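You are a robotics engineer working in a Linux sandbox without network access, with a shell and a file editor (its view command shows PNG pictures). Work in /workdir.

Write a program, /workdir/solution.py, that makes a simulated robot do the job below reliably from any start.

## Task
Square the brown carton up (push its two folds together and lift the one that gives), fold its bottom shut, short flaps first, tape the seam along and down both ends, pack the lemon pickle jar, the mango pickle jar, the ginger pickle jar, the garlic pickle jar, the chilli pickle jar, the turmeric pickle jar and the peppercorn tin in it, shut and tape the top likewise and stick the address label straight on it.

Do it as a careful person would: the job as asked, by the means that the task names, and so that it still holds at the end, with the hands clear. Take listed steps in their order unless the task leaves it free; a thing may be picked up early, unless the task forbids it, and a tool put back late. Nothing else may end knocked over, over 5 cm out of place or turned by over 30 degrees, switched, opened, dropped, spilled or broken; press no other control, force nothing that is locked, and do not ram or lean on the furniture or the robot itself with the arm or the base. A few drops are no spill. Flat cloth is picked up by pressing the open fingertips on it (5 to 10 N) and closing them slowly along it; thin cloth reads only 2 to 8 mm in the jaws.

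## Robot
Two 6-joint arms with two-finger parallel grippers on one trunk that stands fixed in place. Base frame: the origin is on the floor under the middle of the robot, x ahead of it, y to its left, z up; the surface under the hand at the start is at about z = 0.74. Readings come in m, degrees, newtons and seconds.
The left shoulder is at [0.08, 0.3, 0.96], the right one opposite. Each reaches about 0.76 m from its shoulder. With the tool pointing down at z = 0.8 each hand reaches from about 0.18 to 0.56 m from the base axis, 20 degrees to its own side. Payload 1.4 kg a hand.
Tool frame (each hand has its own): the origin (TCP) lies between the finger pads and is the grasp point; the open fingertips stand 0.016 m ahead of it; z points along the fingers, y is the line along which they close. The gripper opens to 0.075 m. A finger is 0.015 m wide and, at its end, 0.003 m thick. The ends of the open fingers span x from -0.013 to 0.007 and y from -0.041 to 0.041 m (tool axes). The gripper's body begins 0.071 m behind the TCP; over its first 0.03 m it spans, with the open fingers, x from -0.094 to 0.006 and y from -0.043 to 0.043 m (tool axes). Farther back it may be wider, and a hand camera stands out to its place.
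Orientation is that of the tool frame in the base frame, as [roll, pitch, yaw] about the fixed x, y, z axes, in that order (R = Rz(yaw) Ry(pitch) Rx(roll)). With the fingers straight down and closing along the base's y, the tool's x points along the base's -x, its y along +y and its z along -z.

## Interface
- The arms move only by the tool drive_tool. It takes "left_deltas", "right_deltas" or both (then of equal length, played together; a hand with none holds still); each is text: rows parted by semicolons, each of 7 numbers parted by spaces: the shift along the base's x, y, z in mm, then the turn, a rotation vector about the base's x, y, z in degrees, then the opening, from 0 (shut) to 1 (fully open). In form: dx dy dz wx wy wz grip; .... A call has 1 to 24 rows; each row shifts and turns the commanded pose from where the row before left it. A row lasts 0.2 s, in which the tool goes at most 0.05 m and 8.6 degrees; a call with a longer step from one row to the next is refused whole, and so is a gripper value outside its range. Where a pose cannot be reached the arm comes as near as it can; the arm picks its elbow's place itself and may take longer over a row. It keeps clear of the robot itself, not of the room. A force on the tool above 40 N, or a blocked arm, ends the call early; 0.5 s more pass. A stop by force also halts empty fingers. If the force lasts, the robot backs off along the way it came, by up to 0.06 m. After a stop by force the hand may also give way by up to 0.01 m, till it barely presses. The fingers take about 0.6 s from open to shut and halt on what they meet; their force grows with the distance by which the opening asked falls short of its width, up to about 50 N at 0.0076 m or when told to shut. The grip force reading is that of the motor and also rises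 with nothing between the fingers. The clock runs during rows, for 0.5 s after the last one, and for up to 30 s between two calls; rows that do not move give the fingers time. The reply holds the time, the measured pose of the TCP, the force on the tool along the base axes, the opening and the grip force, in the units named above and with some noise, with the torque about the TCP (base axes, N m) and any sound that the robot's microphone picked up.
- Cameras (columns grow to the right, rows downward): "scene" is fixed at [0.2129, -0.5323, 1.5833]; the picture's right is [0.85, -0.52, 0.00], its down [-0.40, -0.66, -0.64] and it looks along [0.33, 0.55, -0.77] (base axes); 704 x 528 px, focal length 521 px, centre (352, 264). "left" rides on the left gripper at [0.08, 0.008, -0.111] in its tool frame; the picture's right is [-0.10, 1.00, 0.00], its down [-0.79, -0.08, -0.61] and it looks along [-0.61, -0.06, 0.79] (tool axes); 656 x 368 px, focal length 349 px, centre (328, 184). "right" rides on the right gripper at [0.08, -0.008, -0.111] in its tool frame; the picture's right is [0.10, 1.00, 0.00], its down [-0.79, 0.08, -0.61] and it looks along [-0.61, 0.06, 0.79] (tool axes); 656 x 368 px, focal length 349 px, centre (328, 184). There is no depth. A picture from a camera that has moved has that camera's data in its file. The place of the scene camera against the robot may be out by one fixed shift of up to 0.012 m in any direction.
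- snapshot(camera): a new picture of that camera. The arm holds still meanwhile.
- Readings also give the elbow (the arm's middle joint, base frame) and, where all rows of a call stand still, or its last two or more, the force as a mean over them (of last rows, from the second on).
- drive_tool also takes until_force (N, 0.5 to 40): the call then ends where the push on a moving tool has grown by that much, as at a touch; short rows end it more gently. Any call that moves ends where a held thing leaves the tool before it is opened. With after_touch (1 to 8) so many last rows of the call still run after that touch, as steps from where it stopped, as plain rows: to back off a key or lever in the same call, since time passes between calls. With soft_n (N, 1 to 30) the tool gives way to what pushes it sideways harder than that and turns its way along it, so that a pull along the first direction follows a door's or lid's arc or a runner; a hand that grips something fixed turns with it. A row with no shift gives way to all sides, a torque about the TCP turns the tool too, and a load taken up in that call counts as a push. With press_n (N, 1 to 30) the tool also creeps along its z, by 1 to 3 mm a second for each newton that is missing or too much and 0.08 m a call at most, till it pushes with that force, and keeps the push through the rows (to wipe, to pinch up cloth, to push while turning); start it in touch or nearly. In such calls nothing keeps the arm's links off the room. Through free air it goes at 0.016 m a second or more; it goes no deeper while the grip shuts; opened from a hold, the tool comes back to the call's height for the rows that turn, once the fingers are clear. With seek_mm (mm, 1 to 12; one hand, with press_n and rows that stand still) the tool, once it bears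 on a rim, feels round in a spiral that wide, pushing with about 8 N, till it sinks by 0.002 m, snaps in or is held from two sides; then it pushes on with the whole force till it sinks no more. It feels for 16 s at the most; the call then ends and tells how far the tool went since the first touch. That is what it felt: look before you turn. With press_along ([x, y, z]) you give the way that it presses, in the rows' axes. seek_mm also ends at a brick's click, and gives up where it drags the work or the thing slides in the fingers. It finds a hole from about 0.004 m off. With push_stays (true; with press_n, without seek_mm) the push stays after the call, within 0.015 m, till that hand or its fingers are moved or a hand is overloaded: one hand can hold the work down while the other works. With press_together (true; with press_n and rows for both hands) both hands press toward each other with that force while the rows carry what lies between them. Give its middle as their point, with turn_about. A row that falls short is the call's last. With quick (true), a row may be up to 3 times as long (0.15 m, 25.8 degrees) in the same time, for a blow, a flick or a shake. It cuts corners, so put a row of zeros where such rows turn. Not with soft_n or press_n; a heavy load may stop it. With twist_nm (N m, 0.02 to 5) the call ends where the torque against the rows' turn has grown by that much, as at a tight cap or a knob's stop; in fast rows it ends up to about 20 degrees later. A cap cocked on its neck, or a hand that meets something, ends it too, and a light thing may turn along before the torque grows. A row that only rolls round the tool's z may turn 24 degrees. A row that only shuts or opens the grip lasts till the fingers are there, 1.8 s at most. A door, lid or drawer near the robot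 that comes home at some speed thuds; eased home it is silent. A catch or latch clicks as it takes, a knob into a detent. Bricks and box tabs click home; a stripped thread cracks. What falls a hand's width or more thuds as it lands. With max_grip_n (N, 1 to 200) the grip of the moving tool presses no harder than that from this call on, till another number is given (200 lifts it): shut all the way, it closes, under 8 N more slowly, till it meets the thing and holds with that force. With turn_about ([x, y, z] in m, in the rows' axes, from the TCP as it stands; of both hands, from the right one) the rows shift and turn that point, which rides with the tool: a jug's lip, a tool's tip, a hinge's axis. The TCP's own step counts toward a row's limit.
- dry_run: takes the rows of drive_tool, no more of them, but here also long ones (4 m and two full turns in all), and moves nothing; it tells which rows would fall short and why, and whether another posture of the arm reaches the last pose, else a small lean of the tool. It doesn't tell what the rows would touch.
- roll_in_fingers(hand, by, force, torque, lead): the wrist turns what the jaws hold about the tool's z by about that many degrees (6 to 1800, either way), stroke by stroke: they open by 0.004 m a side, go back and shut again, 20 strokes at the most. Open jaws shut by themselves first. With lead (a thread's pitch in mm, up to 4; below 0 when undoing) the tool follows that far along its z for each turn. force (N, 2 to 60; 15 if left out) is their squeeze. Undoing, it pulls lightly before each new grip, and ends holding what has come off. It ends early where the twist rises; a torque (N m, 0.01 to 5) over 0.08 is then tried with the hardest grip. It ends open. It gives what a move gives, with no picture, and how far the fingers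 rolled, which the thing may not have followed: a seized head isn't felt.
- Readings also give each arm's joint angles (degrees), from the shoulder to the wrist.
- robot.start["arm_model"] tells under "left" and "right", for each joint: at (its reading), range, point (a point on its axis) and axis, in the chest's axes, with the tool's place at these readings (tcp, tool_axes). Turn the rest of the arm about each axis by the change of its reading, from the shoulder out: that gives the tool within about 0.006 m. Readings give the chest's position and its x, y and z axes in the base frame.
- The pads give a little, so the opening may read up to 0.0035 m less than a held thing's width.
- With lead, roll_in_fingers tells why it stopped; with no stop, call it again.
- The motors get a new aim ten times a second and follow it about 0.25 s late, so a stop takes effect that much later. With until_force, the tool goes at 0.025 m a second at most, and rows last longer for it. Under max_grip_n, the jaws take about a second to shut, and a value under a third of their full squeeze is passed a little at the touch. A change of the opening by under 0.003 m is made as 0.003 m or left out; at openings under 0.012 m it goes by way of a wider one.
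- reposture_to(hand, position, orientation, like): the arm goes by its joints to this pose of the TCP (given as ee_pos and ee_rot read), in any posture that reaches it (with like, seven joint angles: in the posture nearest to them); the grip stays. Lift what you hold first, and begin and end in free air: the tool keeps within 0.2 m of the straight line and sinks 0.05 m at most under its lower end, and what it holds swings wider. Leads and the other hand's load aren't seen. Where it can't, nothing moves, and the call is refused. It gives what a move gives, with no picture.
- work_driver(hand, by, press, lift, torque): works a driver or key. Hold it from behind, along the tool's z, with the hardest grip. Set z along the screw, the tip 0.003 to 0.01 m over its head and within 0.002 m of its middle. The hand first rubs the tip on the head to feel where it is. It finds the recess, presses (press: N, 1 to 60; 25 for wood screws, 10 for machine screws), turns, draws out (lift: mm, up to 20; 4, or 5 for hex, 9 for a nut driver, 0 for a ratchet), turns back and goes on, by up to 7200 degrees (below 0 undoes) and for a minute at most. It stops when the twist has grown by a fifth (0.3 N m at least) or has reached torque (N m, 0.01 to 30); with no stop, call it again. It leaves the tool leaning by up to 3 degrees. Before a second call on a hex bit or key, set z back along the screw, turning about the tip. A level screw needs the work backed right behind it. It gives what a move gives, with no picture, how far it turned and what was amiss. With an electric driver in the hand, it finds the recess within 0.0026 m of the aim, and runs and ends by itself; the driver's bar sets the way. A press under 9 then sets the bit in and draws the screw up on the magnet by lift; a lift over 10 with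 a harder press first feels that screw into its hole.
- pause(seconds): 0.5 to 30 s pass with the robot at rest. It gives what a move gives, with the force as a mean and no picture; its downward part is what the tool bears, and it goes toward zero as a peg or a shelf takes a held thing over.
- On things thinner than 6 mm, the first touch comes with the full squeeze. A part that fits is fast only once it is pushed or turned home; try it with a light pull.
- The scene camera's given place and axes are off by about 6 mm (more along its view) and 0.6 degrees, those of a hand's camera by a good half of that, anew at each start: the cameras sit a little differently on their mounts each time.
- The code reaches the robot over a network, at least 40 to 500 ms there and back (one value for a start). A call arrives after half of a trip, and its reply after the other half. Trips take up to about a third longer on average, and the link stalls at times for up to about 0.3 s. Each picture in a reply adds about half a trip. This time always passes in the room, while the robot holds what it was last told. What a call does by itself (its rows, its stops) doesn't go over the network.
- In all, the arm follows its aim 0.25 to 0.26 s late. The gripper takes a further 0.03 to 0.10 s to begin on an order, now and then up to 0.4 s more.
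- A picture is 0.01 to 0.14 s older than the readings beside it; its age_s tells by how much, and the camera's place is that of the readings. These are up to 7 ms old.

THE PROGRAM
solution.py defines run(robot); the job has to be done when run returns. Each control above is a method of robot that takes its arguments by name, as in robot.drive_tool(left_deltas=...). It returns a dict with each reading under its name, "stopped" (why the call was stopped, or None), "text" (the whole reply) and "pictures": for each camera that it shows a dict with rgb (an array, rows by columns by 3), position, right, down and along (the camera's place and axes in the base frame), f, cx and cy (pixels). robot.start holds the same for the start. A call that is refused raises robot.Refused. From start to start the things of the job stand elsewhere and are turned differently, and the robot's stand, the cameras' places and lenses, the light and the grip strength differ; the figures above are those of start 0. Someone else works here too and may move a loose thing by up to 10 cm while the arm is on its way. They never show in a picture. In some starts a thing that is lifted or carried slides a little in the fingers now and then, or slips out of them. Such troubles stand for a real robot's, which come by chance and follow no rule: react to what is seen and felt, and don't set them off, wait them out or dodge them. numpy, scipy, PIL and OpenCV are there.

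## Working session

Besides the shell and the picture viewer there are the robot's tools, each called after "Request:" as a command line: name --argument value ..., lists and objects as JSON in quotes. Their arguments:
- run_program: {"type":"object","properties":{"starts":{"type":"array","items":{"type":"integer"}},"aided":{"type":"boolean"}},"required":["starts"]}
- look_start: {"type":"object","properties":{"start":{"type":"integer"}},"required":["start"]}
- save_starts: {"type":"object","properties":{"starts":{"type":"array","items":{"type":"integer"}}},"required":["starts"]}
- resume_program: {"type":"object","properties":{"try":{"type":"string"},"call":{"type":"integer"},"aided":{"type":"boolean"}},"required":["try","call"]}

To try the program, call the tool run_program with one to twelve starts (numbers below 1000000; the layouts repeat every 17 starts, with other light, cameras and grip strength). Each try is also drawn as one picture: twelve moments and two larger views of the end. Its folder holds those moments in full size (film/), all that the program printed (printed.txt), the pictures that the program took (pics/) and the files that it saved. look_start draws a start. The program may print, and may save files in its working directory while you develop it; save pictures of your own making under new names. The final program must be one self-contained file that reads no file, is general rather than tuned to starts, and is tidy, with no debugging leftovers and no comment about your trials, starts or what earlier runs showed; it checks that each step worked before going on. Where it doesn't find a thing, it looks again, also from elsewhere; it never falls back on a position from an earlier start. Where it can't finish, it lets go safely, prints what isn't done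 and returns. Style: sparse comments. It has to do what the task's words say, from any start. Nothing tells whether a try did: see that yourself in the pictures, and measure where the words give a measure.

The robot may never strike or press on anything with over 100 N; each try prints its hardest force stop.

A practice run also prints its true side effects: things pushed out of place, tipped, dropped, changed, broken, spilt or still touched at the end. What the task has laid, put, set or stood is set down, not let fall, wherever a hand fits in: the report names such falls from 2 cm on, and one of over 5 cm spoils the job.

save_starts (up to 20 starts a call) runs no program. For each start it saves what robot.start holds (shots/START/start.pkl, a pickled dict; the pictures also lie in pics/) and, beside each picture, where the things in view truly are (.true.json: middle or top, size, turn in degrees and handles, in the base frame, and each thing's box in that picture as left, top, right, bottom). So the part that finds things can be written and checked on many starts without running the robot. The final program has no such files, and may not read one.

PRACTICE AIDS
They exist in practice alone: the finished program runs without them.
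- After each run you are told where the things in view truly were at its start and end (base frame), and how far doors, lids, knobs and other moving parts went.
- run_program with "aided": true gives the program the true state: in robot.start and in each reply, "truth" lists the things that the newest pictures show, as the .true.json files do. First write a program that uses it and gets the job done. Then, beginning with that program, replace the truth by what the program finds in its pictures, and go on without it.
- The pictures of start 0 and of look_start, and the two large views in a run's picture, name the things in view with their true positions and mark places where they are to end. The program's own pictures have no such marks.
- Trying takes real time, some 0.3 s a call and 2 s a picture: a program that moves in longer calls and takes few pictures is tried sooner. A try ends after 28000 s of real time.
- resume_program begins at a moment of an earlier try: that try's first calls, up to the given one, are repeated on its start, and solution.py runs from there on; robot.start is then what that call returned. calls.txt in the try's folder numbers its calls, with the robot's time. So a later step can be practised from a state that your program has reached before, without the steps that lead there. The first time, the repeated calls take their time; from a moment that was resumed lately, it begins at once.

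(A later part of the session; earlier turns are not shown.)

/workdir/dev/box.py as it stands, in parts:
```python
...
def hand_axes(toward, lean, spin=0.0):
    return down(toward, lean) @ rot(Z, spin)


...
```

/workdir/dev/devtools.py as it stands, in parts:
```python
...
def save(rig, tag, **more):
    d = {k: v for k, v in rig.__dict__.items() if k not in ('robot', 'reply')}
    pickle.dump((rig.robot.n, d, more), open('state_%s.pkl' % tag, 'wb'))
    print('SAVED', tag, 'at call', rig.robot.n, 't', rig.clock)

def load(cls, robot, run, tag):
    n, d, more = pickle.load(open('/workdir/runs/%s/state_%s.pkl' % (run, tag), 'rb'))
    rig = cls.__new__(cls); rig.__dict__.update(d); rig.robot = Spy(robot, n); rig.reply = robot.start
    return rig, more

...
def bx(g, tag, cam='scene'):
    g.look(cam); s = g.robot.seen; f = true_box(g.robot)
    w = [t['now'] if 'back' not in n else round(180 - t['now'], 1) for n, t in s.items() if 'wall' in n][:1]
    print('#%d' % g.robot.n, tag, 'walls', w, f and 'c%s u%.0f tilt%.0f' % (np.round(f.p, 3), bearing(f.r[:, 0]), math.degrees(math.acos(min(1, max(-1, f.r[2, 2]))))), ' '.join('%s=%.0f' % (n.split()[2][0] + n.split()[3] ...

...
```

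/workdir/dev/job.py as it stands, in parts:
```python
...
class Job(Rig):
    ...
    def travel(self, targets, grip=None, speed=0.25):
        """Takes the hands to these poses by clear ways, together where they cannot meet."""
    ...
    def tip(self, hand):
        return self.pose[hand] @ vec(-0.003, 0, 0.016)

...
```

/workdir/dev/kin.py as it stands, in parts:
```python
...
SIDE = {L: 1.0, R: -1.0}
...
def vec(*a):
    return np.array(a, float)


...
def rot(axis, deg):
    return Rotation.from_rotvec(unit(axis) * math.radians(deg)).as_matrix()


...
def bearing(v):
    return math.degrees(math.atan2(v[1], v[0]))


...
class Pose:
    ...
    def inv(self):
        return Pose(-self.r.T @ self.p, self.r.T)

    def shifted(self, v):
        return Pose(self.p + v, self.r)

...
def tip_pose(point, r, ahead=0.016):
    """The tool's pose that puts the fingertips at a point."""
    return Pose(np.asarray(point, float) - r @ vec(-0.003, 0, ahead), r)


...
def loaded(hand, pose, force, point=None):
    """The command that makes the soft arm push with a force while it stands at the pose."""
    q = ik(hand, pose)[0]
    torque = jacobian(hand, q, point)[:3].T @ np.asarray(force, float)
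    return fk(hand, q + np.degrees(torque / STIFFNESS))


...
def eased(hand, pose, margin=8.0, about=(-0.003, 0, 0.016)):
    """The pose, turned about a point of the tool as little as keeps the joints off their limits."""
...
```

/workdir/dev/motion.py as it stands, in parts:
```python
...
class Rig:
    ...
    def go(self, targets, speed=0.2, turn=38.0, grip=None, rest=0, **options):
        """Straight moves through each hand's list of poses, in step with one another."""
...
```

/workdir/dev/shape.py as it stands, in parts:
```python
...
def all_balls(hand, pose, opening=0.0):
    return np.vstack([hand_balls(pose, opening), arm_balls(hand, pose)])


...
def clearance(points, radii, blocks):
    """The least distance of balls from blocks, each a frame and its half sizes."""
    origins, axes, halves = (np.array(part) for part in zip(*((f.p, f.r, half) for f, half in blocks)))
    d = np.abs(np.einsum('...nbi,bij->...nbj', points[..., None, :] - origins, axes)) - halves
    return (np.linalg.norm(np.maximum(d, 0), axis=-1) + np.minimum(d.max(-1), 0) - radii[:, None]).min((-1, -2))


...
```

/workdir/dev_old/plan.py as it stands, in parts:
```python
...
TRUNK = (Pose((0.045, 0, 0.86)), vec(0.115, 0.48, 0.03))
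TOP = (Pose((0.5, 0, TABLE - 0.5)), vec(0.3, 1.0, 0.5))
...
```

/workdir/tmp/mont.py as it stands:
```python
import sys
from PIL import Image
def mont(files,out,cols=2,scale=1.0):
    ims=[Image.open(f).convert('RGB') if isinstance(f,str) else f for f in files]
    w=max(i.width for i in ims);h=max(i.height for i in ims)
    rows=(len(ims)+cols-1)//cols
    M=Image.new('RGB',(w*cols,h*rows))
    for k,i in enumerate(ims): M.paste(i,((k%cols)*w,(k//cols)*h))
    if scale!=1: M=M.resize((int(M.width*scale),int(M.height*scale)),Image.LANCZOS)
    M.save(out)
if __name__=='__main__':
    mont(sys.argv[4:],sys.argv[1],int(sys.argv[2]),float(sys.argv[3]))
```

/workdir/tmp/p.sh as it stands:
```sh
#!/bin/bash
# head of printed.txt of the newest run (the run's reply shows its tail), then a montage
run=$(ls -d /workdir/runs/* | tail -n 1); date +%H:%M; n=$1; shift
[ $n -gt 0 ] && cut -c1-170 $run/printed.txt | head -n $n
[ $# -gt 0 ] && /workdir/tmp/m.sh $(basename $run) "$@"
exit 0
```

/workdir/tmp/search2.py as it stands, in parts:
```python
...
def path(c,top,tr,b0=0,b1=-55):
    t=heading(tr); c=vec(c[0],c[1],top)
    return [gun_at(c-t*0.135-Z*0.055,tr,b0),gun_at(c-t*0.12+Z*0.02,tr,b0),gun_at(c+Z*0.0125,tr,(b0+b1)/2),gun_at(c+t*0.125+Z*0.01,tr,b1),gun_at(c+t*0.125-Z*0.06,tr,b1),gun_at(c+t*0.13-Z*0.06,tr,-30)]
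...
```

```bash
cd /workdir; cat dev/shape.py dev/gun.py dev/box.py dev/plan.py dev/job.py dev/devtools.py
```

```text
from kin import *
import functools
import heapq

TRUNK = (Pose((0.045, 0, 0.86)), vec(0.115, 0.48, 0.03))
TOP = (Pose((0.5, 0, TABLE - 0.5)), vec(0.34, 1.0, 0.5))
NO_BALLS = np.zeros((0, 4))


@functools.lru_cache(None)
def tool_balls(opening):
    """Balls (x, y, z, radius) that cover the gripper and its camera, in the tool's frame."""
    balls = []
    for side in (-1, 1):
        for back, reach, rib in ((0.002, 0.008, 0.003), (0.015, 0.014, 0.005), (0.03, 0.023, 0.008), (0.045, 0.035, 0.012),
                                 (0.06, 0.052, 0.016), (0.078, 0.08, 0.02)):
            r = rib / 2 + 0.001
            balls += [(x, side * (opening + rib) / 2, 0.016 - back, r) for x in np.linspace(0.007 - r, r - reach, 2 + int(reach / 0.02))]
    balls += [(x, y, -0.086, 0.016) for x in (-0.009, -0.044, -0.079) for y in (-0.03, 0, 0.03)]
    balls += [(-0.044, 0, z, 0.036) for z in (-0.11, -0.14, -0.166)]
    return np.array(balls + [(0.02, 0, -0.11, 0.008), (0.045, 0, -0.11, 0.008), (0.08, 0, -0.111, 0.02)])


def moved(pose, balls):
    return np.column_stack([pose @ balls[:, :3], balls[:, 3]])


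def hand_balls(pose, opening):
    return moved(pose, tool_balls(round(opening, 3)))


def link_balls(points, axes):
    _, shoulder, elbow, pitch, wrist, _ = points
    knee = elbow + 0.06 * np.cross(rot(axes[2], FORE_TILT) @ unit(pitch - elbow), axes[2])
    balls = [(*(shoulder + (elbow - shoulder) * t), 0.045) for t in (0.3, 0.55, 0.8, 1.0)]
    balls += [(*(knee + (pitch - knee) * t), 0.04) for t in (0.15, 0.45, 0.75)]
    return np.array(balls + [(*pitch, 0.045), (*(pitch + wrist) / 2, 0.045), (*wrist, 0.045), (*(wrist + 0.06 * axes[4]), 0.04)])


def arm_balls(hand, pose):
    return link_balls(*chain(hand, ik(hand, pose)[0])[1:])


def all_balls(hand, pose, opening=0.0):
    return np.vstack([hand_balls(pose, opening), arm_balls(hand, pose)])


def gap(a, b):
    return (np.linalg.norm(a[:, None, :3] - b[None, :, :3], axis=2) - a[:, None, 3] - b[None, :, 3]).min()


def clearance(points, radii, blocks):
    """The least distance of balls from blocks, each a frame and its half sizes."""
    origins, axes, halves = (np.array(part) for part in zip(*((f.p, f.r, half) for f, half in blocks)))
    d = np.abs(np.einsum('...nbi,bij->...nbj', points[..., None, :] - origins, axes)) - halves
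    return (np.linalg.norm(np.maximum(d, 0), axis=-1) + np.minimum(d.max(-1), 0) - radii[:, None]).min((-1, -2))


def route(hand, start, goal, blocks, other, opening, held=NO_BALLS, spare=0.025):
    """Poses to swing through from start to goal, clear of the blocks and the other arm; None if there is no way."""
    carried = np.vstack([tool_balls(round(opening, 3)), held])
    weight = vec(1, 1, 0.7, 0.4, 0.35, 0.25)

    def room(q):
        pose, points, axes = chain(hand, q)
        arm = link_balls(points, axes)
        balls = np.vstack([moved(pose, carried), arm[4:]])
        free = min(clearance(balls[:, :3], balls[:, 3], blocks + [TRUNK, TOP]), gap(np.vstack([balls, arm[:4]]), other) - 0.025)
        return min(free, gap(balls[:len(carried)], arm[:3]))

    ends = [ik(hand, pose)[0] for pose in (start, goal)]
    near = [min(room(q), spare) - 0.002 for q in ends]

    def fits(q):
        return room(q) > min([spare] + [least + 0.0008 * np.linalg.norm((q - end) * weight) for least, end in zip(near, ends)])

    def clear(a, b):
        ts = np.linspace(0, 1, 3 + int(np.linalg.norm((b - a) * weight) / 2.2))[1:-1]
        return all(fits(a + (b - a) * t) for t in ts[np.argsort(np.arange(len(ts)) * 0.618 % 1)])

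    if clear(*ends):
        return [goal]
    nodes, random = list(ends), np.random.default_rng(0)
    for pose, q in zip((start, goal), ends):
        away = [d * way for d in (0.04, 0.09, 0.15) for way in (Z, -pose.r[:, 2], unit(Z - pose.r[:, 2] + 1e-6))]
        nodes += [ik(hand, pose.shifted(v))[0] for v in away] + [q - vec(0, d, 0, 0, 0, 0) for d in (12, 24, 36)]
    known = {}
    for batch in range(4):
        for _ in range(40 * batch):
            t = random.choice([0, random.random(), 1])
            nodes.append(ends[0] + (ends[1] - ends[0]) * t + random.normal((0, -18, 0, 0, 0, 0), 15) * random.random() * 1.6)
        nodes = ends + [q for q in nodes[2:] if min((q - Q_LOW).min(), (Q_HIGH - q).min()) > 5 and fits(q)]
        length = np.linalg.norm((np.array(nodes)[:, None] - np.array(nodes)) * weight, axis=2) + 6
        queue, done = [(0.0, 0.0, [0])], set()
        while queue:
            _, cost, path = heapq.heappop(queue)
            i = path[-1]
            if i in done:
                continue
            if i:
                key = (tuple(nodes[path[-2]]), tuple(nodes[i]))
                if key not in known:
                    known[key] = clear(nodes[path[-2]], nodes[i])
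                if not known[key]:
                    continue
            if i == 1:
                return [fk(hand, nodes[k]) for k in path[1:-1]] + [goal]
            done.add(i)
            for k in np.r_[1, np.argsort(length[i])[1:14]]:
                if k not in done:
                    heapq.heappush(queue, (cost + length[i, k] + length[k, 1], cost + length[i, k], path + [k]))
    return None
from kin import *
ROLLER = vec(0.237, -0.046, 0)
ROLLER_R = 0.0125

def gun_axes(travel, tilt):
    t = heading(travel); b = math.radians(tilt)
    gx = -Z * math.cos(b) + t * math.sin(b); gy = -(t * math.cos(b) + Z * math.sin(b))
    return np.column_stack([gx, gy, np.cross(gx, gy)])

def gun_at(point, travel, tilt):
    r = gun_axes(travel, tilt)
    return Pose(np.asarray(point) - r @ ROLLER, r)

def grasp(along, slant, reverse, side=1, deep=0.002):
    """The tool's pose in the gun's frame."""
    s = math.radians(slant)
    return Pose((along, 0, -side * deep), tool_axes(vec(math.sin(s), 0, -side * math.cos(s)), X if reverse else -X))

def gun_balls(g):
    b = [(x, 0, 0.15 * (x - 0.09), 0.022) for x in (-0.05, -0.015, 0.015, 0.05)]
    b += [(0.128 + 0.03 * math.cos(a), 0.025 + 0.03 * math.sin(a), 0, 0.032) for a in np.arange(6) * math.pi / 3]
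    b += [(0.2, -0.015, 0, 0.03), (0.234, -0.033, 0.014, 0.016), (0.234, -0.033, -0.014, 0.016)]
    b = np.array(b)
    return np.column_stack([g @ b[:, :3], b[:, 3]])

HOLD = grasp(0.05, 20, 1, deep=0.003)


def gun_command(gun, force=(0, 0, 0)):
    """The right tool's command that carries the gun at this pose, its roller pushing with the force."""
    q = ik(R, gun @ HOLD)[0]
    torque = jacobian(R, q, gun @ vec(0.115, 0.015, 0))[:3].T @ vec(0, 0, 4.0) + jacobian(R, q, gun @ ROLLER)[:3].T @ np.asarray(force, float)
    return fk(R, q + np.degrees(torque / STIFFNESS))
from kin import *
HALF_L, HALF_W, WALL, FLAP = 0.11, 0.08, 0.096, 0.08


def hand_axes(toward, lean, spin=0.0):
    return down(toward, lean) @ rot(Z, spin)


def tipped(tube, spot, n=9, bend=26.0, skew=48.0):
    """The left tool's poses that stand the lying tube (x along its axis) on its far end at the spot."""
    hinge = vec(-WALL / 2, 0.03, HALF_W - 0.002)
    flat = Pose(hinge + vec(-0.058, 0, 0), tool_axes(heading(-skew), heading(90 - skew)))
    bent = flat.turned(rot(Y, bend), hinge)
    y0, y1 = bearing(tube.r[:, 0]), bearing(spot.r[:, 0]) - 90
    out = []
    for t in np.linspace(0, 1, n + 1):
        a = math.radians(90 * t)
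        p = tube.p + (spot.p - tube.p) * t
        p[2] = TABLE + (FLAP + WALL / 2) * math.sin(a) + HALF_W * math.cos(a) + (0.012 if t else 0)
        last = Pose(p, rot(Z, y0 + (y1 - y0) * t) @ rot(Y, 90 * t))
        out.append(last @ bent)
    last = last.shifted(-0.014 * Z)
    return tube @ flat.turned(rot(Y, bend)), out, [last @ bent, last @ flat]


def on_flap(box, out, angle, reach, along=0.0, off=0.003):
    """A point on a flap's outer face; `out` is its wall's normal in the box's frame, whose origin is the rim's middle."""
    out = np.asarray(out, float)
    a = math.radians(angle)
    hinge = out * (HALF_L - 0.002) - 0.004 * Z if out[0] else out * (HALF_W - 0.002)
    return box @ (hinge + reach * (Z * math.cos(a) - out * math.sin(a)) + off * (out * math.cos(a) + Z * math.sin(a)) + along * np.abs(np.cross(Z, out)))
from kin import *
from shape import *
from box import *

ENDS, SIDES = (X, -X), (Y, -Y)


def flap_frame(box, out, angle):
    """A flap's frame: origin mid-hinge, x along the hinge, y toward its free edge, z out of its outer face."""
    out, a = np.asarray(out, float), math.radians(angle)
    hinge = out * (HALF_L - 0.002) - 0.004 * Z if out[0] else out * (HALF_W - 0.002)
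    up, normal = Z * math.cos(a) - out * math.sin(a), out * math.cos(a) + Z * math.sin(a)
    return box @ Pose(hinge, np.column_stack([np.cross(up, normal), up, normal]))


def panels(box, angles):
    """Blocks (frame, half sizes) of the walls and of the upper flaps at the given angles: +x, -x, +y, -y."""
    depth = box.p[2] - TABLE
    blocks = []
    for out, angle in zip(ENDS + SIDES, angles):
        half = HALF_W if out[0] else HALF_L
        blocks.append((flap_frame(box, out, 0) @ Pose((0, -depth / 2, 0)), vec(half, depth / 2, 0.002)))
        blocks.append((flap_frame(box, out, angle) @ Pose((0, FLAP / 2, 0)), vec(half, FLAP / 2, 0.002)))
    return blocks


def beyond(point, normal):
    """The half space on the far side of an upright plane, as a block."""
    n = unit(normal)
    return Pose(np.asarray(point, float) + n, np.column_stack([n, np.cross(Z, n), Z])), vec(1, 2, 2)


TURNS = np.array([hand_axes(toward, lean, spin) for lean in (0, 12, 24, 36, 48, 60, 72)
                  for toward in (np.arange(0, 360, 15 if lean > 20 else 30) if lean else [0]) for spin in range(0, 360, 15)])


def choose(hand, steps, opening=0.0, tip=(-0.003, 0, 0.016), turns=TURNS, bend=26.0, spare=0.028, report=None):
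    """Tool poses that bring a point of the tool to each step's point with the hand clear of that step's blocks."""
    balls = hand_balls(Pose(), opening)
    back = np.maximum(0.016 - balls[:, 2], 0)
    balls, back = balls[back > spare], back[back > spare]
    room = np.clip(back * 0.3, 0.006, 0.022)
    offsets = np.einsum('kij,nj->kni', turns, balls[:, :3] - tip)
    alive, scores = np.arange(len(turns)), []
    for point, blocks in steps:
        score = np.full(len(turns), -9.0)
        free = np.minimum(clearance(point + offsets, balls[:, 3] + room, blocks + [TRUNK, TOP]), 0) / 0.015 + 1
        for k in np.flatnonzero(free > 0):
            score[k] = min(free[k], ik(hand, Pose(point - turns[k] @ tip, turns[k]))[1] / 22)
        scores.append(score)
    keep = [np.flatnonzero(s > min(0.2, s.max() - 0.3)) for s in scores]
    cost, trail = (1 - scores[0][keep[0]]) ** 2, []
    for a, b, s in zip(keep, keep[1:], scores[1:]):
        turn = np.degrees(np.arccos(np.clip((turns[b].reshape(-1, 9) @ turns[a].reshape(-1, 9).T - 1) / 2, -1, 1)))
        total = cost + 0.03 * (turn / bend) ** 2 + 5.0 * (turn > bend)
        trail.append(total.argmin(1))
        cost = total.min(1) + (1 - s[b]) ** 2
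    picks = [int(cost.argmin())]
    for t in trail[::-1]:
        picks.append(int(t[picks[-1]]))
    picks = [k[i] for k, i in zip(keep, picks[::-1])]
    if report is not None:
        report.append([round(float(s[k]), 2) for s, k in zip(scores, picks)])
    return [Pose(point - turns[k] @ tip, turns[k]) for (point, _), k in zip(steps, picks)]


def describe(box, pose):
    z = box.r.T @ pose.r[:, 2]
    x = box.r.T @ pose.r[:, 0]
    return '(to%4.0f ln%3.0f cam%4.0f)' % (bearing(z), math.degrees(math.acos(-z[2])), bearing(x))
from motion import *
from plan import *
from gun import *


class Job(Rig):
    blocks = {}
    held = {}

    def body(self, hand, pose=None):
        pose = pose or self.aim[hand]
        return np.vstack([all_balls(hand, pose, 0.075 * self.grip[hand]), moved(pose, self.held.get(hand, NO_BALLS))])

    def travel(self, targets, grip=None, speed=0.25):
        """Takes the hands to these poses by clear ways, together where they cannot meet."""
        paths, swept = {}, {h: self.body(h) for h in (L, R)}
        for h, goal in targets.items():
            opening = 0.075 * max(self.grip[h], (grip or {}).get(h, 0))
            args = (h, self.aim[h], eased(h, goal, 4), list(self.blocks.values()))
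            path = route(*args, swept[OTHER[h]], opening, self.held.get(h, NO_BALLS))
            if path is None and paths:
                self.swing(paths, grip, speed)
                paths, path = {}, route(*args, self.body(OTHER[h]), opening, self.held.get(h, NO_BALLS))
            if path is None:
                raise Trouble('there is no clear way for the %s hand' % h)
            paths[h] = path
            qs = [ik(h, p)[0] for p in [self.aim[h]] + path]
            swept[h] = np.vstack([self.body(h, fk(h, a + (b - a) * t))[-26:] for a, b in zip(qs, qs[1:]) for t in np.linspace(0, 1, 4)])
        return self.swing(paths, grip, speed)

    def tip(self, hand):
        return self.pose[hand] @ vec(-0.003, 0, 0.016)

    def fold(self, box, flaps, end, force, reach=0.066, step=16.0, report=None):
        """Each hand's fingertip turns its flap, never far ahead of where the flaps have got to."""
        def felt(h):
            p = flap_frame(box, flaps[h][0], 0).inv() @ self.tip(h)
            r = math.hypot(p[1], p[2])
            return math.degrees(math.atan2(-p[2], p[1]) + math.asin(min(1.0, 0.004 / r))), r

        now = {h: felt(h)[0] for h in flaps}
        push = {h: 0.0 for h in flaps}
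        bias = {h: (self.aim[h].p - self.pose[h].p) * Z for h in flaps}
        for _ in range(18):
            aim = min(end, min(now.values()) + step)
            targets, wanted = {}, {}
            for h, (out, along, axes) in flaps.items():
                turn = max(0.0, aim - now[h])
                wanted[h] = reach - min(0.015, 0.0005 * (now[h] - min(now.values())))
                point = flap_frame(box, out, now[h] + turn / 4) @ vec(along, wanted[h], 0.004 - wanted[h] * math.radians(0.75 * turn))
                need = max(0.0, force(now[h] + turn) + push[h])
                pose = eased(h, tip_pose(point, axes(now[h] + turn)), 14)
                targets[h] = loaded(h, pose, -need * flap_frame(box, out, now[h] + turn / 3).r[:, 2]).shifted(bias[h])
            self.go(targets, speed=0.1)
            for h, (out, along, axes) in flaps.items():
                now[h], r = felt(h)
                push[h] = float(np.clip(push[h] + 0.1 * (aim - now[h]), -4, 5))
                bias[h] = bias[h] + 0.7 * np.clip(wanted[h] - r, -0.01, 0.01) * flap_frame(box, out, now[h]).r[:, 1]
            if report:
                report(aim, now, push)
            if aim >= end and min(now.values()) > end - 7:
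                return True
        return False
import pickle, os, time, sys
import numpy as np
from kin import *
np.set_printoptions(precision=4, suppress=True, linewidth=170)

class Spy:
    """Development wrapper: numbers calls, logs replies."""
    def __init__(self, robot, n=0):
        self._r = robot; self.n = n; self.start = robot.start; self.Refused = robot.Refused; self.truth = {}
        self.log = open('log.pkl', 'ab'); self.hook = None
        self._t(robot.start)
    def _t(self, r):
        self.seen = {t['name']: t for t in r.get('truth', [])}
        self.truth.update(self.seen)
    def __getattr__(self, name):
        def f(**a):
            try:
                r = getattr(self._r, name)(**a)
            except self.Refused as e:
                print('REFUSED', name, e); raise
            self.n += 1
            self._t(r)
            rr = {k: v for k, v in r.items() if k != 'pictures'}
            rr['cams'] = {c: {k: v for k, v in p.items() if k != 'rgb'} for c, p in r.get('pictures', {}).items()}
            pickle.dump((self.n, name, a, rr), self.log); self.log.flush()
            extra = {k: v for k, v in r.items() if not any(k.endswith(s) for s in ('_ee_pos','_ee_rot','_wrist_force','_moment','_width','_gripper_force','_joint angles','_elbow','mean force',"z of")) and k not in ('text','truth','pictures','clock','chest position','chest axes','taken','stopped')}
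            extra = {k: v for k, v in extra.items() if not k.startswith('stop')}
            st = r.get('stopped')
            if st and 'as much as was asked' in st: st = None
            if st or extra: print('  [%d %s] %s %s' % (self.n, name, (st or '')[:150], str(extra)[:250] if extra else ''))
            return r
        return f

def show(rig, tag='', hands=(L, R)):
    for h in hands:
        e = rig.pose[h].p - rig.aim[h].p
        print('#%d t%.0f %s %s p%s err%s %.1fdeg F%s M%s w%.4f g%.1f' % (rig.robot.n, rig.clock, tag, h[0], np.round(rig.pose[h].p, 4), np.round(e * 1000, 1), angle_between(rig.pose[h].r, rig.aim[h].r), np.round(rig.force[h],1), np.round(rig.moment[h],2), rig.width[h], rig.squeeze[h]))

def cart(spy):
    s = ''
    for n, t in spy.seen.items():
        if n == 'brown carton': s += ' C%s yaw%s tilt%s' % (t['centre'], t['yaw'], t['tilt'])
        elif 'now' in t: s += ' %s=%s' % (n.replace('brown carton ', '').replace(' flap', '').replace(' ','_'), t['now'])
    return s

def save(rig, tag, **more):
    d = {k: v for k, v in rig.__dict__.items() if k not in ('robot', 'reply')}
    pickle.dump((rig.robot.n, d, more), open('state_%s.pkl' % tag, 'wb'))
    print('SAVED', tag, 'at call', rig.robot.n, 't', rig.clock)

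def load(cls, robot, run, tag):
    n, d, more = pickle.load(open('/workdir/runs/%s/state_%s.pkl' % (run, tag), 'rb'))
    rig = cls.__new__(cls); rig.__dict__.update(d); rig.robot = Spy(robot, n); rig.reply = robot.start
    return rig, more

def ang(g, tag, cam='scene'):
    g.look(cam); s = g.robot.seen
    w = [t['now'] if 'back' not in n else round(180 - t['now'], 1) for n, t in s.items() if 'wall' in n][:1]
    c = s.get('brown carton', {})
    print(tag, 'walls', w, c.get('centre'), c.get('yaw'), c.get('tilt'), ' '.join('%s=%s' % (n.split()[2][0] + n.split()[3][0], t['now']) for n, t in sorted(s.items()) if 'flap' in n))

_PIV = {'front bottom': (0, -0.078, -0.048), 'back bottom': (0, 0.078, -0.048), 'left bottom': (0.108, 0, -0.044), 'right bottom': (-0.108, 0, -0.044),
        'front top': (0, -0.078, 0.048), 'back top': (0, 0.078, 0.048), 'left top': (0.108, 0, 0.044), 'right top': (-0.108, 0, 0.044)}

def true_box(spy):
    """Carton frame: x toward the left wall, y toward the back wall, z toward the top."""
    a, b = [], []
    for k, p in _PIV.items():
        t = spy.seen.get('brown carton %s flap' % k)
        if t: a.append(p); b.append(t['pivot'])
    a, b = np.array(a), np.array(b)
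    if len(a) < 3: return None
    r = Rotation.align_vectors(b - b.mean(0), a - a.mean(0))[0].as_matrix()
    return Pose(b.mean(0) - r @ a.mean(0), r)

def true_rim(spy):
    """Frame at the middle of the upper rim, x along the seam to the left."""
    f = true_box(spy)
    u = f.r[:, 0] * np.sign(f.r[1, 0])
    return Pose(f.p + Z * 0.048, rot(Z, bearing(u)))

def bx(g, tag, cam='scene'):
    g.look(cam); s = g.robot.seen; f = true_box(g.robot)
    w = [t['now'] if 'back' not in n else round(180 - t['now'], 1) for n, t in s.items() if 'wall' in n][:1]
    print('#%d' % g.robot.n, tag, 'walls', w, f and 'c%s u%.0f tilt%.0f' % (np.round(f.p, 3), bearing(f.r[:, 0]), math.degrees(math.acos(min(1, max(-1, f.r[2, 2]))))), ' '.join('%s=%.0f' % (n.split()[2][0] + n.split()[3][0], t['now']) for n, t in sorted(s.items()) if 'flap' in n), [n for n in s if 'tape' in n and 'gun' not in n] or '')

def rim_now(g, end='bottom'):
    """Rim frame from the true flap pivots (looks with the scene camera)."""
    g.look('scene'); s = g.robot.seen
    fl = {n.split()[2]: t for n, t in s.items() if 'flap' in n}
    long = next(t for k, t in fl.items() if k in ('front', 'back'))
    u = np.array(long['axis']); u = u * np.sign(u[1]); u[2] = 0; u = unit(u)
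    if 'front' in fl and 'back' in fl: c = (np.array(fl['front']['pivot']) + fl['back']['pivot']) / 2
    elif 'left' in fl and 'right' in fl: c = (np.array(fl['left']['pivot']) + fl['right']['pivot']) / 2
    else: c = true_box(g.robot).p
    c[2] = true_box(g.robot).p[2] + 0.048
    return Pose(c, rot(Z, bearing(u)))

def gs(g, tag, box, cams=('scene',)):
    from gun import HOLD, ROLLER
    m = g.pose[R] @ HOLD.inv(); loc = box.r.T @ m.r
    names = set()
    for c in cams:
        g.look(c); names |= {n for n in g.robot.seen if 'tape' in n and 'gun' not in n}
    s = g.robot.seen; f = true_box(g.robot)
    print('#%d' % g.robot.n, tag, 'roller', np.round(box.inv() @ (m @ ROLLER), 3), 'beta %.0f roll %.0f yaw %.0f' % (math.degrees(math.atan2(loc[0, 0], -loc[2, 0])), math.degrees(math.asin(loc[2, 2])), math.degrees(math.asin(loc[0, 2]))),
          'F', np.round(box.r.T @ g.force[R]), f and np.round(box.inv() @ f.p, 3), ' '.join('%s=%.0f' % (n.split()[2][0] + n.split()[3][0], t['now']) for n, t in sorted(s.items()) if 'flap' in n and ('front' in n or 'back' in n)), names or '')
```

```bash
cd /workdir; cat runs/053_start6/solution.py; echo ------; cat runs/055_start6/solution.py; cat tmp/m.sh
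```

```text
import sys; sys.path.insert(0,'/workdir/dev')
from job import *
from devtools import *
def run(robot):
    g,m=load(Job,robot,'051_start6','taped'); box=m['box']; goal=Pose((0.445,-0.06,box.p[2]),rot(Z,146))
    W={L:((16,58,160),(30,70,370),(8,6,0)),R:((-6,62,118),(-6,50,-77),(10,20,0))}
    def pinch(b,t,z,off=0,F=0):
        out={}
        for h in (L,R):
            s=-SIDE[h]; u=vec(*W[h][0])*(1-t)+vec(*W[h][1])*t+vec(*W[h][2])*4*t*(1-t)
            r=hand_axes(bearing(b.r[:,0])-s*90+u[0],u[1],u[2])
            out[h]=loaded(h,eased(h,tip_pose(b@vec(0,s*(0.08+off),0)*vec(1,1,0)+z*Z,r)),b.r@Y*-s*F).shifted(bias[h])
        return out
    def along(steps): return {h:[p[h] for p in steps] for h in (L,R)}
    bias={L:0*Z,R:0*Z}
    def tips(tag,b):
        bx(g,tag+str([np.round(b.inv()@g.tip(h)+Z*box.p[2],3) for h in (L,R)]).replace('array',''))
    g.travel(pinch(box,0,0.83,0.035),grip={L:0,R:0}); g.go(pinch(box,0,0.83,0.012),speed=0.08,rest=1); tips('near',box)
    bias={h:g.aim[h].p-g.pose[h].p for h in (L,R)}
    g.go(pinch(box,0,0.83,0,9),speed=0.05,rest=1); tips('pinch',box)
    g.go(along([pinch(box,0,0.86,0,9),pinch(goal,0.05,0.905,0,9)]),speed=0.08); tips('lift',goal)
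    for t in (0.25,0.5,0.75,0.95):
        g.go(along([pinch(goal,u,0.905,0,9) for u in (t-0.1,t)]),turn=40); tips('t%.2f'%t,goal)
    g.go(pinch(goal,1,0.85,0,9),speed=0.06,rest=1); tips('low',goal)
    g.go(pinch(goal,1,0.82,0,8),speed=0.04,rest=1); tips('down',goal)
    g.go(pinch(goal,1,0.83,0.03),speed=0.05); tips('free',goal); save(g,'upright')
------
import sys; sys.path.insert(0,'/workdir/dev')
from job import *
from devtools import *
def run(robot):
    g,m=load(Job,robot,'050_start6','end'); box=m['box']; bias=m['bias']; seam=bearing(box.r[:,0])
    def roller(): return box.inv()@(g.pose[R]@HOLD.inv()@ROLLER)
    def at(x,z,beta,F=(0,0,0),speed=0.05,tag='',cams=(),rest=0):
        g.go({R:gun_command(gun_at(box@(vec(x,0,z)+bias),seam,beta),box.r@vec(*F))},speed=speed,turn=25,rest=rest)
        bias[1]-=0.3*roller()[1]
        if tag: gs(g,tag,box,cams)
        return roller()
    side=tip_pose(box@vec(0.06,-0.058,0.004),hand_axes(seam+120,64,0)); g.go({L:loaded(L,side,-18*Z)},speed=0.08)
    x,_,top=roller()
    for k in range(8):
        x+=0.008; p=at(x,top,-50,(2,0,-5),tag='edge')
        if p[2]<top-0.006: break
    for k in range(4):
        p=at(max(p[0],0.128)+0.004*k,-0.01,-50,(0,0,-1),tag='corner')
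        if p[2]<0: break
    p=at(0.1225,-0.008,-50,(-5,0,0),tag='touch'); xb=p[0]
    at(xb,-0.008,-50,(-6,0,0),tag='wall')
    at(xb,-0.05,-50,(-6,0,-2),tag='wall',cams=('scene',))
    at(xb,-0.05,-34,(-5,0,0),tag='cut'); at(0.15,-0.045,-35)
    g.go({L:g.pose[L].shifted((0.0,0.08,0.05))}); at(0.15,0.06,-25,speed=0.1); at(0,0.08,-25,speed=0.15)
    G2=Pose((0.40,-0.45,0.769),rot(Z,55)); V=grasp(0.05,20,1,deep=0.003)
    T=gun_command(gun_at(box@vec(-0.2,0.05,0.05),seam,0))
    g.swing({R:[T,(G2@V).shifted((0,0,0.16))]}); g.go({R:(G2@V).shifted((0,0,0.03))},speed=0.1); g.go({R:(G2@V).shifted((0,0,0.003))},speed=0.05,rest=2)
    g.jaws({R:0.7}); g.go({R:(G2@V).shifted((0,0,0.1))}); box=rim_now(g); seam=bearing(box.r[:,0])
    g.blocks={'box':(box.shifted(-0.088*Z),vec(0.11,0.08,0.088))}
    g.travel({L:tip_pose(box@vec(0.15,0,-0.01),down(seam+180,15))},grip={L:1}); g.look(L)
    save(g,'taped',box=box)
#!/bin/bash
# usage: m.sh run cols scale idx...  (idx = indices into sorted pics excluding 000_)
run=$(ls -d /workdir/runs/$1*); cols=$2; sc=$3; shift 3
python - "$run" "$cols" "$sc" "$@" <<'P'
import sys,glob
sys.path.insert(0,'/workdir/tmp')
from mont import mont
run=sys.argv[1]
fs=sorted(f for f in glob.glob(run+'/pics/*.png') if '/000_' not in f)
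sel=[fs[int(i)] for i in sys.argv[4:] if -len(fs)<=int(i)<len(fs)] or fs
print(len(fs),[f.split('/')[-1] for f in sel])
mont(sel,'/workdir/tmp/m.png',int(sys.argv[2]),float(sys.argv[3]))
P
```

View /workdir/start0/pics/000_scene.png

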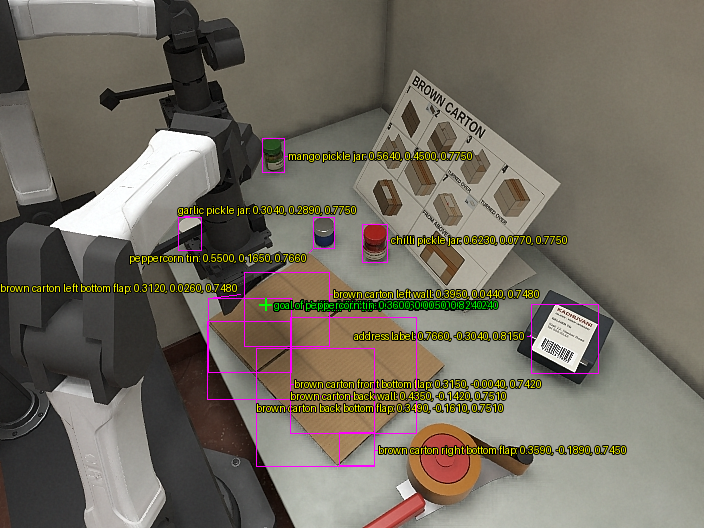

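```bash
cd /workdir; cat > solution.py <<'E'
import sys; sys.path.insert(0,'/workdir/dev')
from job import *
from devtools import *
def run(robot):
    g,m=load(Job,robot,'055_start6','taped'); box=m['box']; goal=Pose((0.445,-0.06,box.p[2]),rot(Z,146))
    W={L:((16,58,160),(30,70,370),(8,6,0)),R:((-6,62,118),(-6,50,-77),(10,20,0))}
    def pinch(b,t,z,off=0,F=0):
        out={}
        for h in (L,R):
            s=-SIDE[h]; u=vec(*W[h][0])*(1-t)+vec(*W[h][1])*t+vec(*W[h][2])*4*t*(1-t)
            r=hand_axes(bearing(b.r[:,0])-s*90+u[0],u[1],u[2])
            out[h]=loaded(h,eased(h,tip_pose(b@vec(0,s*(0.08+off),0)*vec(1,1,0)+z*Z,r)),b.r@Y*-s*F).shifted(bias[h])
        return out
    def along(steps): return {h:[p[h] for p in steps] for h in (L,R)}
    bias={L:0*Z,R:0*Z}
    def tips(tag,b):
        bx(g,tag+str([np.round(b.inv()@g.tip(h)+Z*box.p[2],3) for h in (L,R)]).replace('array',''))
    g.travel(pinch(box,0,0.83,0.025),grip={L:0,R:0}); g.go(pinch(box,0,0.83,0.012),speed=0.08,rest=1); tips('near',box)
    bias={h:g.aim[h].p-g.pose[h].p for h in (L,R)}
    g.go(pinch(box,0,0.83,0,9),speed=0.05,rest=1); tips('pinch',box)
    g.go(along([pinch(box,0,0.86,0,9),pinch(goal,0.05,0.905,0,9)]),speed=0.08); tips('lift',goal)
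    for t in (0.25,0.5,0.75,0.95):
        g.go(along([pinch(goal,u,0.905,0,9) for u in (t-0.1,t)]),turn=40); tips('t%.2f'%t,goal)
    g.go(pinch(goal,1,0.85,0,9),speed=0.06,rest=1); tips('low',goal)
    g.go(pinch(goal,1,0.82,0,8),speed=0.04,rest=1); tips('down',goal)
    g.go(pinch(goal,1,0.83,0.03),speed=0.05); tips('free',goal); save(g,'upright')
E
```

```text
(no output)
```

Request:
resume_program --try "055_start6" --call 269 --aided true

```text
start 6: the program ran to its end; ended at 435 s after 21 calls; force stops 0; side effects: pc mango on the floor; pc mango was dropped, not set down; picture: runs/056_start6/film.png
truly, at the start (base frame, m): brown carton middle [0.435, 0.03, 0.742], turned -90.0 degrees; lemon pickle jar middle [0.26, 0.24, 0.775], turned -124.0 degrees; brown carton inside top [0.393, 0.03, 0.823], turned -90.0 degrees; mango pickle jar middle [0.376, 0.186, 0.775], turned -51.0 degrees; ginger pickle jar middle [0.609, 0.344, 0.775], turned -44.0 degrees; garlic pickle jar middle [0.402, 0.403, 0.775], turned 85.0 degrees; chilli pickle jar middle [0.565, 0.22, 0.775], turned 149.0 degrees; turmeric pickle jar middle [0.604, 0.131, 0.775], turned -24.0 degrees; peppercorn tin middle [0.643, 0.263, 0.766], turned 78.0 degrees; address label middle [0.65, -0.31, 0.815], turned -90.0 degrees; brown carton back bottom flap middle [0.346, -0.13, 0.751], turned to 0.0 degrees (shut 90.0, open 0.0); brown carton front bottom flap middle [0.346, 0.03, 0.742], turned to 0.0 degrees (shut 90.0, open 0.0); brown carton left bottom flap middle [0.35, 0.06, 0.748], turned to 0.0 degrees (shut 90.0, open 0.0); brown carton right bottom flap middle [0.35, -0.16, 0.745], turned to -0.0 degrees (shut 90.0, open 0.0); brown carton back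 wall middle [0.435, -0.13, 0.751], turned to 178.0 degrees (shut 90.0, open 0.0); brown carton left wall middle [0.435, 0.06, 0.748], turned to 2.0 degrees (shut 90.0, open 0.0)
truly, at the end (base frame, m): brown carton middle [0.38, -0.125, 0.854], turned -26.0 degrees; lemon pickle jar middle [0.26, 0.24, 0.775], turned -124.0 degrees; ginger pickle jar middle [0.609, 0.344, 0.775], turned -44.0 degrees; garlic pickle jar middle [0.402, 0.403, 0.775], turned 85.0 degrees; turmeric pickle jar middle [0.604, 0.131, 0.775], turned -24.0 degrees; peppercorn tin middle [0.643, 0.263, 0.766], turned 78.0 degrees; address label middle [0.65, -0.31, 0.815], turned -90.0 degrees; brown carton back wall middle [0.485, 0.001, 0.853], turned to 90.0 degrees (shut 90.0, open 0.0); brown carton front top flap middle [0.449, -0.181, 0.854], turned to 0.6 degrees (shut 90.0, open 0.0); brown carton back bottom flap middle [0.423, 0.0, 0.853], turned to 90.7 degrees (shut 90.0, open 0.0); brown carton back top flap middle [0.553, -0.056, 0.853], turned to 0.8 degrees (shut 90.0, open 0.0); brown carton front bottom flap middle [0.37, -0.063, 0.854], turned to 90.6 degrees (shut 90.0, open 0.0); brown carton left bottom flap middle [0.403, -0.036, 0.782], turned to 96.7 degrees (shut 90.0, open 0.0); brown carton left wall middle [0.433, -0.062, 0.742], turned to 90.0 degrees (shut 90.0, open 0.0); brown carton left top flap middle [0.498, -0.116, 0.743], turned to 1.2 degrees (shut 90.0, open 0.0); brown carton right wall middle [0.433, -0.062, 0.965], turned to 90.0 degrees (shut 90.0, open 0.0)
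truly, parts that move: brown carton back bottom flap turns from 90 (shut) to 0 (open) degrees: 0 at the start, 0 to 90.9 on the way, 90.7 at the end; brown carton front bottom flap turns from 90 (shut) to 0 (open) degrees: 0 at the start, 0 to 90.7 on the way, 90.6 at the end; brown carton left bottom flap turns from 90 (shut) to 0 (open) degrees: 0 at the start, 0 to 99.5 on the way, 96.7 at the end; brown carton right bottom flap turns from 90 (shut) to 0 (open) degrees: -0 at the start, -0 to 99.3 on the way, 98.3 at the end; brown carton back wall turns from 90 (shut) to 0 (open) degrees: 178 at the start, 90 to 178 on the way, 90 at the end; brown carton left wall turns from 90 (shut) to 0 (open) degrees: 2 at the start, 2 to 90 on the way, 90 at the end; brown carton left top flap turns from 90 (shut) to 0 (open) degrees: 1 at the start, 1 to 1.2 on the way, 1.2 at the end; brown carton back top flap turns from 90 (shut) to 0 (open) degrees: 1.1 at the start, 0.8 to 1.1 on the way, 0.8 at the end
#272 near[([ 0.003, -0.096,  0.835]), ([0.001, 0.092, 0.83 ])] walls [90.0] c[ 0.429 -0.064  0.869] u137 tilt180 bb=91 bt=1 fb=91 ft=1 lb=100 lt=1 rb=99 
#274 pinch[([-0.006, -0.087,  0.829]), ([0.005, 0.086, 0.822])] walls [90.0] c[ 0.428 -0.067  0.869] u134 tilt180 bb=91 bt=1 fb=91 ft=1 lb=99 rb=99 
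#276 lift[([-0.009, -0.082,  0.89 ]), ([0.017, 0.088, 0.882])] walls [90.0] c[ 0.418 -0.046  0.912] u135 tilt137 bb=91 bt=1 fb=91 ft=1 lb=99 rb=99 rt=-0 
#278 t0.25[([-0.006, -0.087,  0.88 ]), ([0.001, 0.082, 0.897])] walls [90.0] c[ 0.445 -0.066  0.858] u-120 tilt90 bb=91 bt=1 fb=91 ft=1 lb=98 lt=1 rt=0 
#280 t0.50[([-0.005, -0.086,  0.881]), ([-0.006,  0.079,  0.904])] walls [90.0] c[ 0.444 -0.065  0.861] u-118 tilt89 bb=91 bt=1 fb=91 ft=1 lb=98 rt=0 
#282 t0.75[([-0.004, -0.083,  0.886]), ([-0.   ,  0.076,  0.907])] walls [90.0] c[ 0.443 -0.062  0.863] u-122 tilt90 bb=91 bt=1 fb=91 ft=1 lb=98 rt=0 
#284 t0.95[([-0.005, -0.074,  0.894]), ([0.013, 0.082, 0.892])] walls [90.0] c[ 0.435 -0.06   0.857] u41 tilt90 bb=91 bt=1 fb=91 ft=1 lb=98 rt=0 
#286 low[([-0.013, -0.076,  0.865]), ([0.012, 0.078, 0.847])] walls [90.0] c[ 0.44  -0.062  0.857] u39 tilt90 bb=91 bt=1 fb=91 ft=1 lb=97 
#288 down[([-0.014, -0.077,  0.837]), ([0.011, 0.077, 0.817])] walls [90.0] c[ 0.442 -0.063  0.854] u40 tilt90 bb=91 bt=1 fb=91 ft=1 lb=97 lt=1 
#290 free[([-0.   , -0.102,  0.829]), ([-0.002,  0.105,  0.831])] walls [90.0] c[ 0.433 -0.062  0.852] u-101 tilt90 bb=91 bt=1 fb=91 ft=1 lb=97 lt=1 
SAVED upright at call 290 t 434.1
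```

```bash
cd /workdir; tmp/p.sh 0 4 0.55 0 1 2 3 4 5 6 7 8 9
```

```text
00:45
11 ['337_left.png', '341_scene.png', '343_scene.png', '345_scene.png', '347_scene.png', '349_scene.png', '351_scene.png', '353_scene.png', '355_scene.png', '357_scene.png']
```

View /workdir/tmp/m.png

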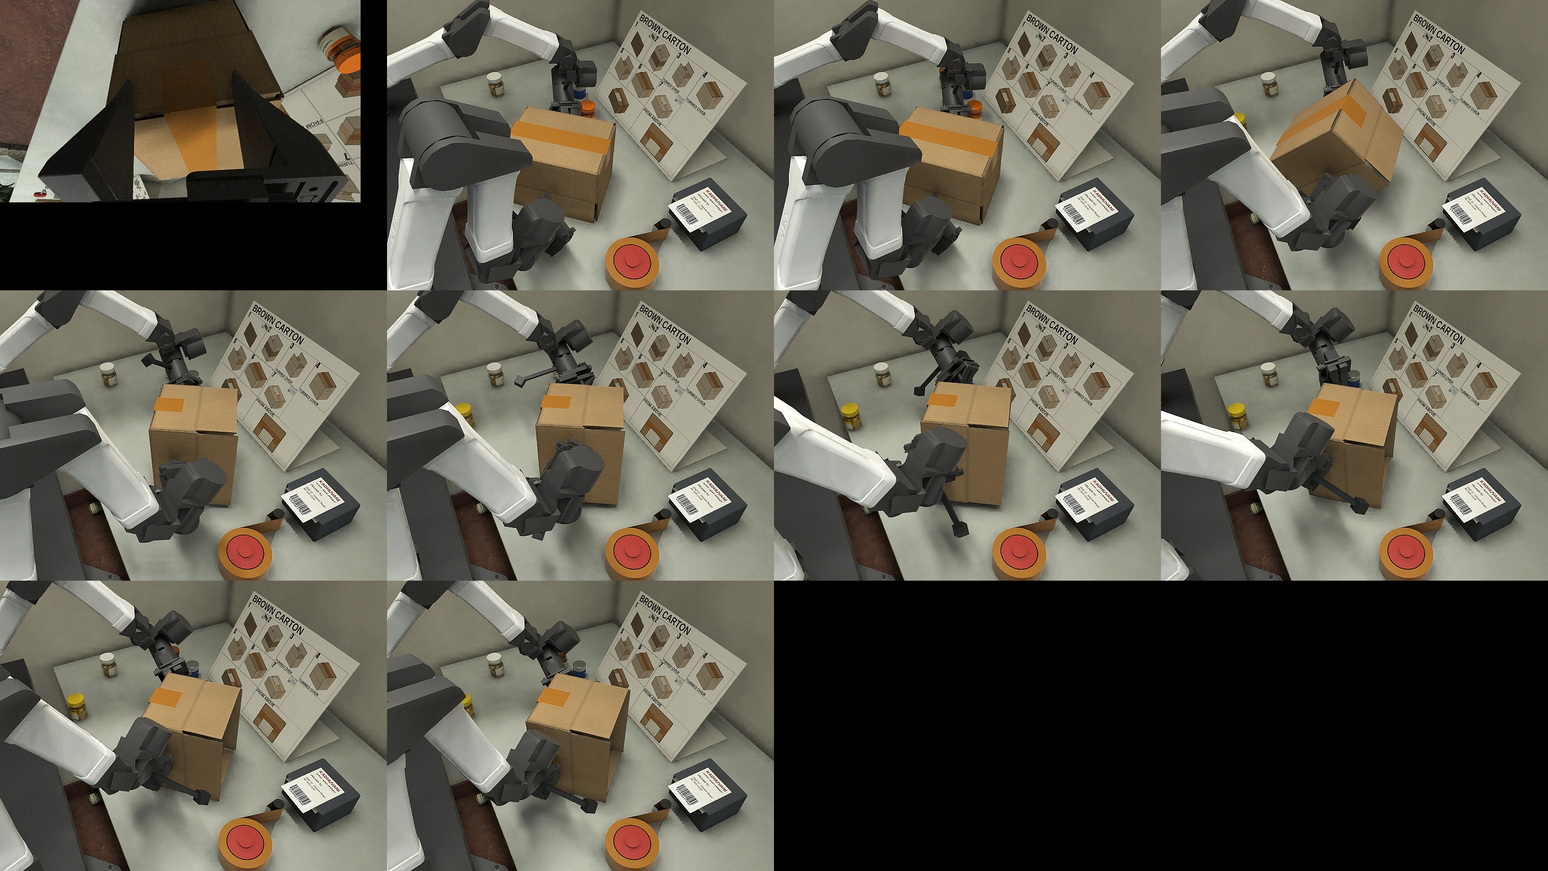

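```bash
cd /workdir; cat > tmp/t.py <<'E'
import sys; sys.path.insert(0,'/workdir/dev')
from job import *
import pickle
f=open('runs/056_start6/log.pkl','rb')
while True:
    try: n,name,a,r=pickle.load(f)
    except EOFError: break
    if name=='drive_tool':
        u=rot(Z,146).T
        print(n,len(a['left_deltas'].split(';')),np.round(u@r['left_wrist_force'],1),np.round(u@r['right_wrist_force'],1), [k for k in r if 'lean' in k or 'reach' in k or 'heard' in k])
box=Pose((0.445,-0.06,0.916),rot(Z,146))
W={L:((16,58,160),(30,70,370),(8,6,0)),R:((-6,62,118),(-6,50,-77),(10,20,0))}
for h in (L,R):
  for t,z in ((0,0.845),(0,0.93),(0.25,0.93),(0.5,0.93),(0.75,0.93),(1,0.93),(1,0.81)):
    s=-SIDE[h]; u=vec(*W[h][0])*(1-t)+vec(*W[h][1])*t+vec(*W[h][2])*4*t*(1-t)
    r=hand_axes(146-s*90+u[0],u[1],u[2]); p=tip_pose(box@vec(0,s*0.08,0)*vec(1,1,0)+z*Z,r)
    b=all_balls(h,p); q,mg=ik(h,p); q2,m2=ik(h,loaded(h,p,box.r@Y*-s*14))
    print(h,t,z,np.round(q),round(mg),round(m2),'table %.3f trunk %.3f'%(clearance(b[:,:3],b[:,3],[TOP]),clearance(b[:-11,:3],b[:-11,3],[TRUNK])), 'cmd shift',np.round(box.r.T@(loaded(h,p,box.r@Y*-s*14).p-p.p),3))
E
python tmp/t.py
```

```text
270 23 [-3.9 -2.6  0.6] [0.9 1.8 1.7] []
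271 2 [3.4 1.2 0.7] [0.5 0.7 2.3] []
273 7 [ 4.  -7.8  1.6] [ 2.9 11.6  1.8] []
275 6 [ -5.4 -12.1  -1.1] [ 2.9  9.9 -2.9] []
277 6 [ -4.4 -13.2  -2.1] [ 3.  10.9  2.1] []
279 7 [ -0.4 -10.7  -1.6] [-3.3  8.   0.2] []
281 7 [ 1.  -8.  -1.5] [-1.9  6.4  0.2] []
283 6 [-0.1 -5.5 -0.4] [2.  7.9 1. ] []
285 6 [-0.7 -7.4  2.2] [2.  7.5 3.1] []
287 6 [-0.3 -7.1  2.2] [0.7 6.6 3.9] []
289 7 [4.7 3.8 1.5] [-1.3 -2.7 -2. ] []
left 0 0.845 [ -15.   64.   61.   60.  -58. -104.] 14 16 table 0.074 trunk 0.299 cmd shift [0.007 0.052 0.005]
left 0 0.93 [ -15.   58.   54.   74.  -58. -104.] 13 12 table 0.159 trunk 0.302 cmd shift [0.005 0.051 0.008]
left 0.25 0.93 [-14.  54.  65.  49. -65. -70.] 23 20 table 0.143 trunk 0.313 cmd shift [0.007 0.049 0.006]
left 0.5 0.93 [-14.  49.  73.  30. -67. -36.] 21 16 table 0.175 trunk 0.249 cmd shift [0.012 0.052 0.01 ]
left 0.75 0.93 [-16.  42.  80.  21. -67.   9.] 21 14 table 0.152 trunk 0.258 cmd shift [0.019 0.058 0.013]
left 1 0.93 [-17.  36.  86.  25. -66.  65.] 22 12 table 0.137 trunk 0.299 cmd shift [0.019 0.066 0.014]
left 1 0.81 [-17.  49.  94.   4. -66.  65.] 22 12 table 0.017 trunk 0.277 cmd shift [0.022 0.066 0.011]
right 0 0.845 [  4.  24. 153. -50.  39.  92.] 22 24 table 0.082 trunk 0.113 cmd shift [-0.002 -0.018  0.021]
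right 0 0.93 [  4.   1. 149. -22.  39.  92.] 26 24 table 0.167 trunk 0.156 cmd shift [ 0.002 -0.014  0.019]
right 0.25 0.93 [  2.   7. 147. -37.  53.  47.] 28 30 table 0.177 trunk 0.095 cmd shift [-0.003 -0.014  0.013]
right 0.5 0.93 [  5.   2. 148. -36.  53.   1.] 27 28 table 0.125 trunk 0.124 cmd shift [ 0.    -0.015  0.018]
right 0.75 0.93 [ 12.  -8. 149. -21.  41. -49.] 26 28 table 0.150 trunk 0.161 cmd shift [ 0.009 -0.022  0.031]
right 1 0.93 [ 23. -12. 143.   3.  20. -95.] 23 21 table 0.186 trunk 0.140 cmd shift [ 0.015 -0.037  0.04 ]
right 1 0.81 [ 23.  15. 155. -37.  20. -95.] 20 21 table 0.066 trunk 0.095 cmd shift [ 0.009 -0.048  0.048]
```

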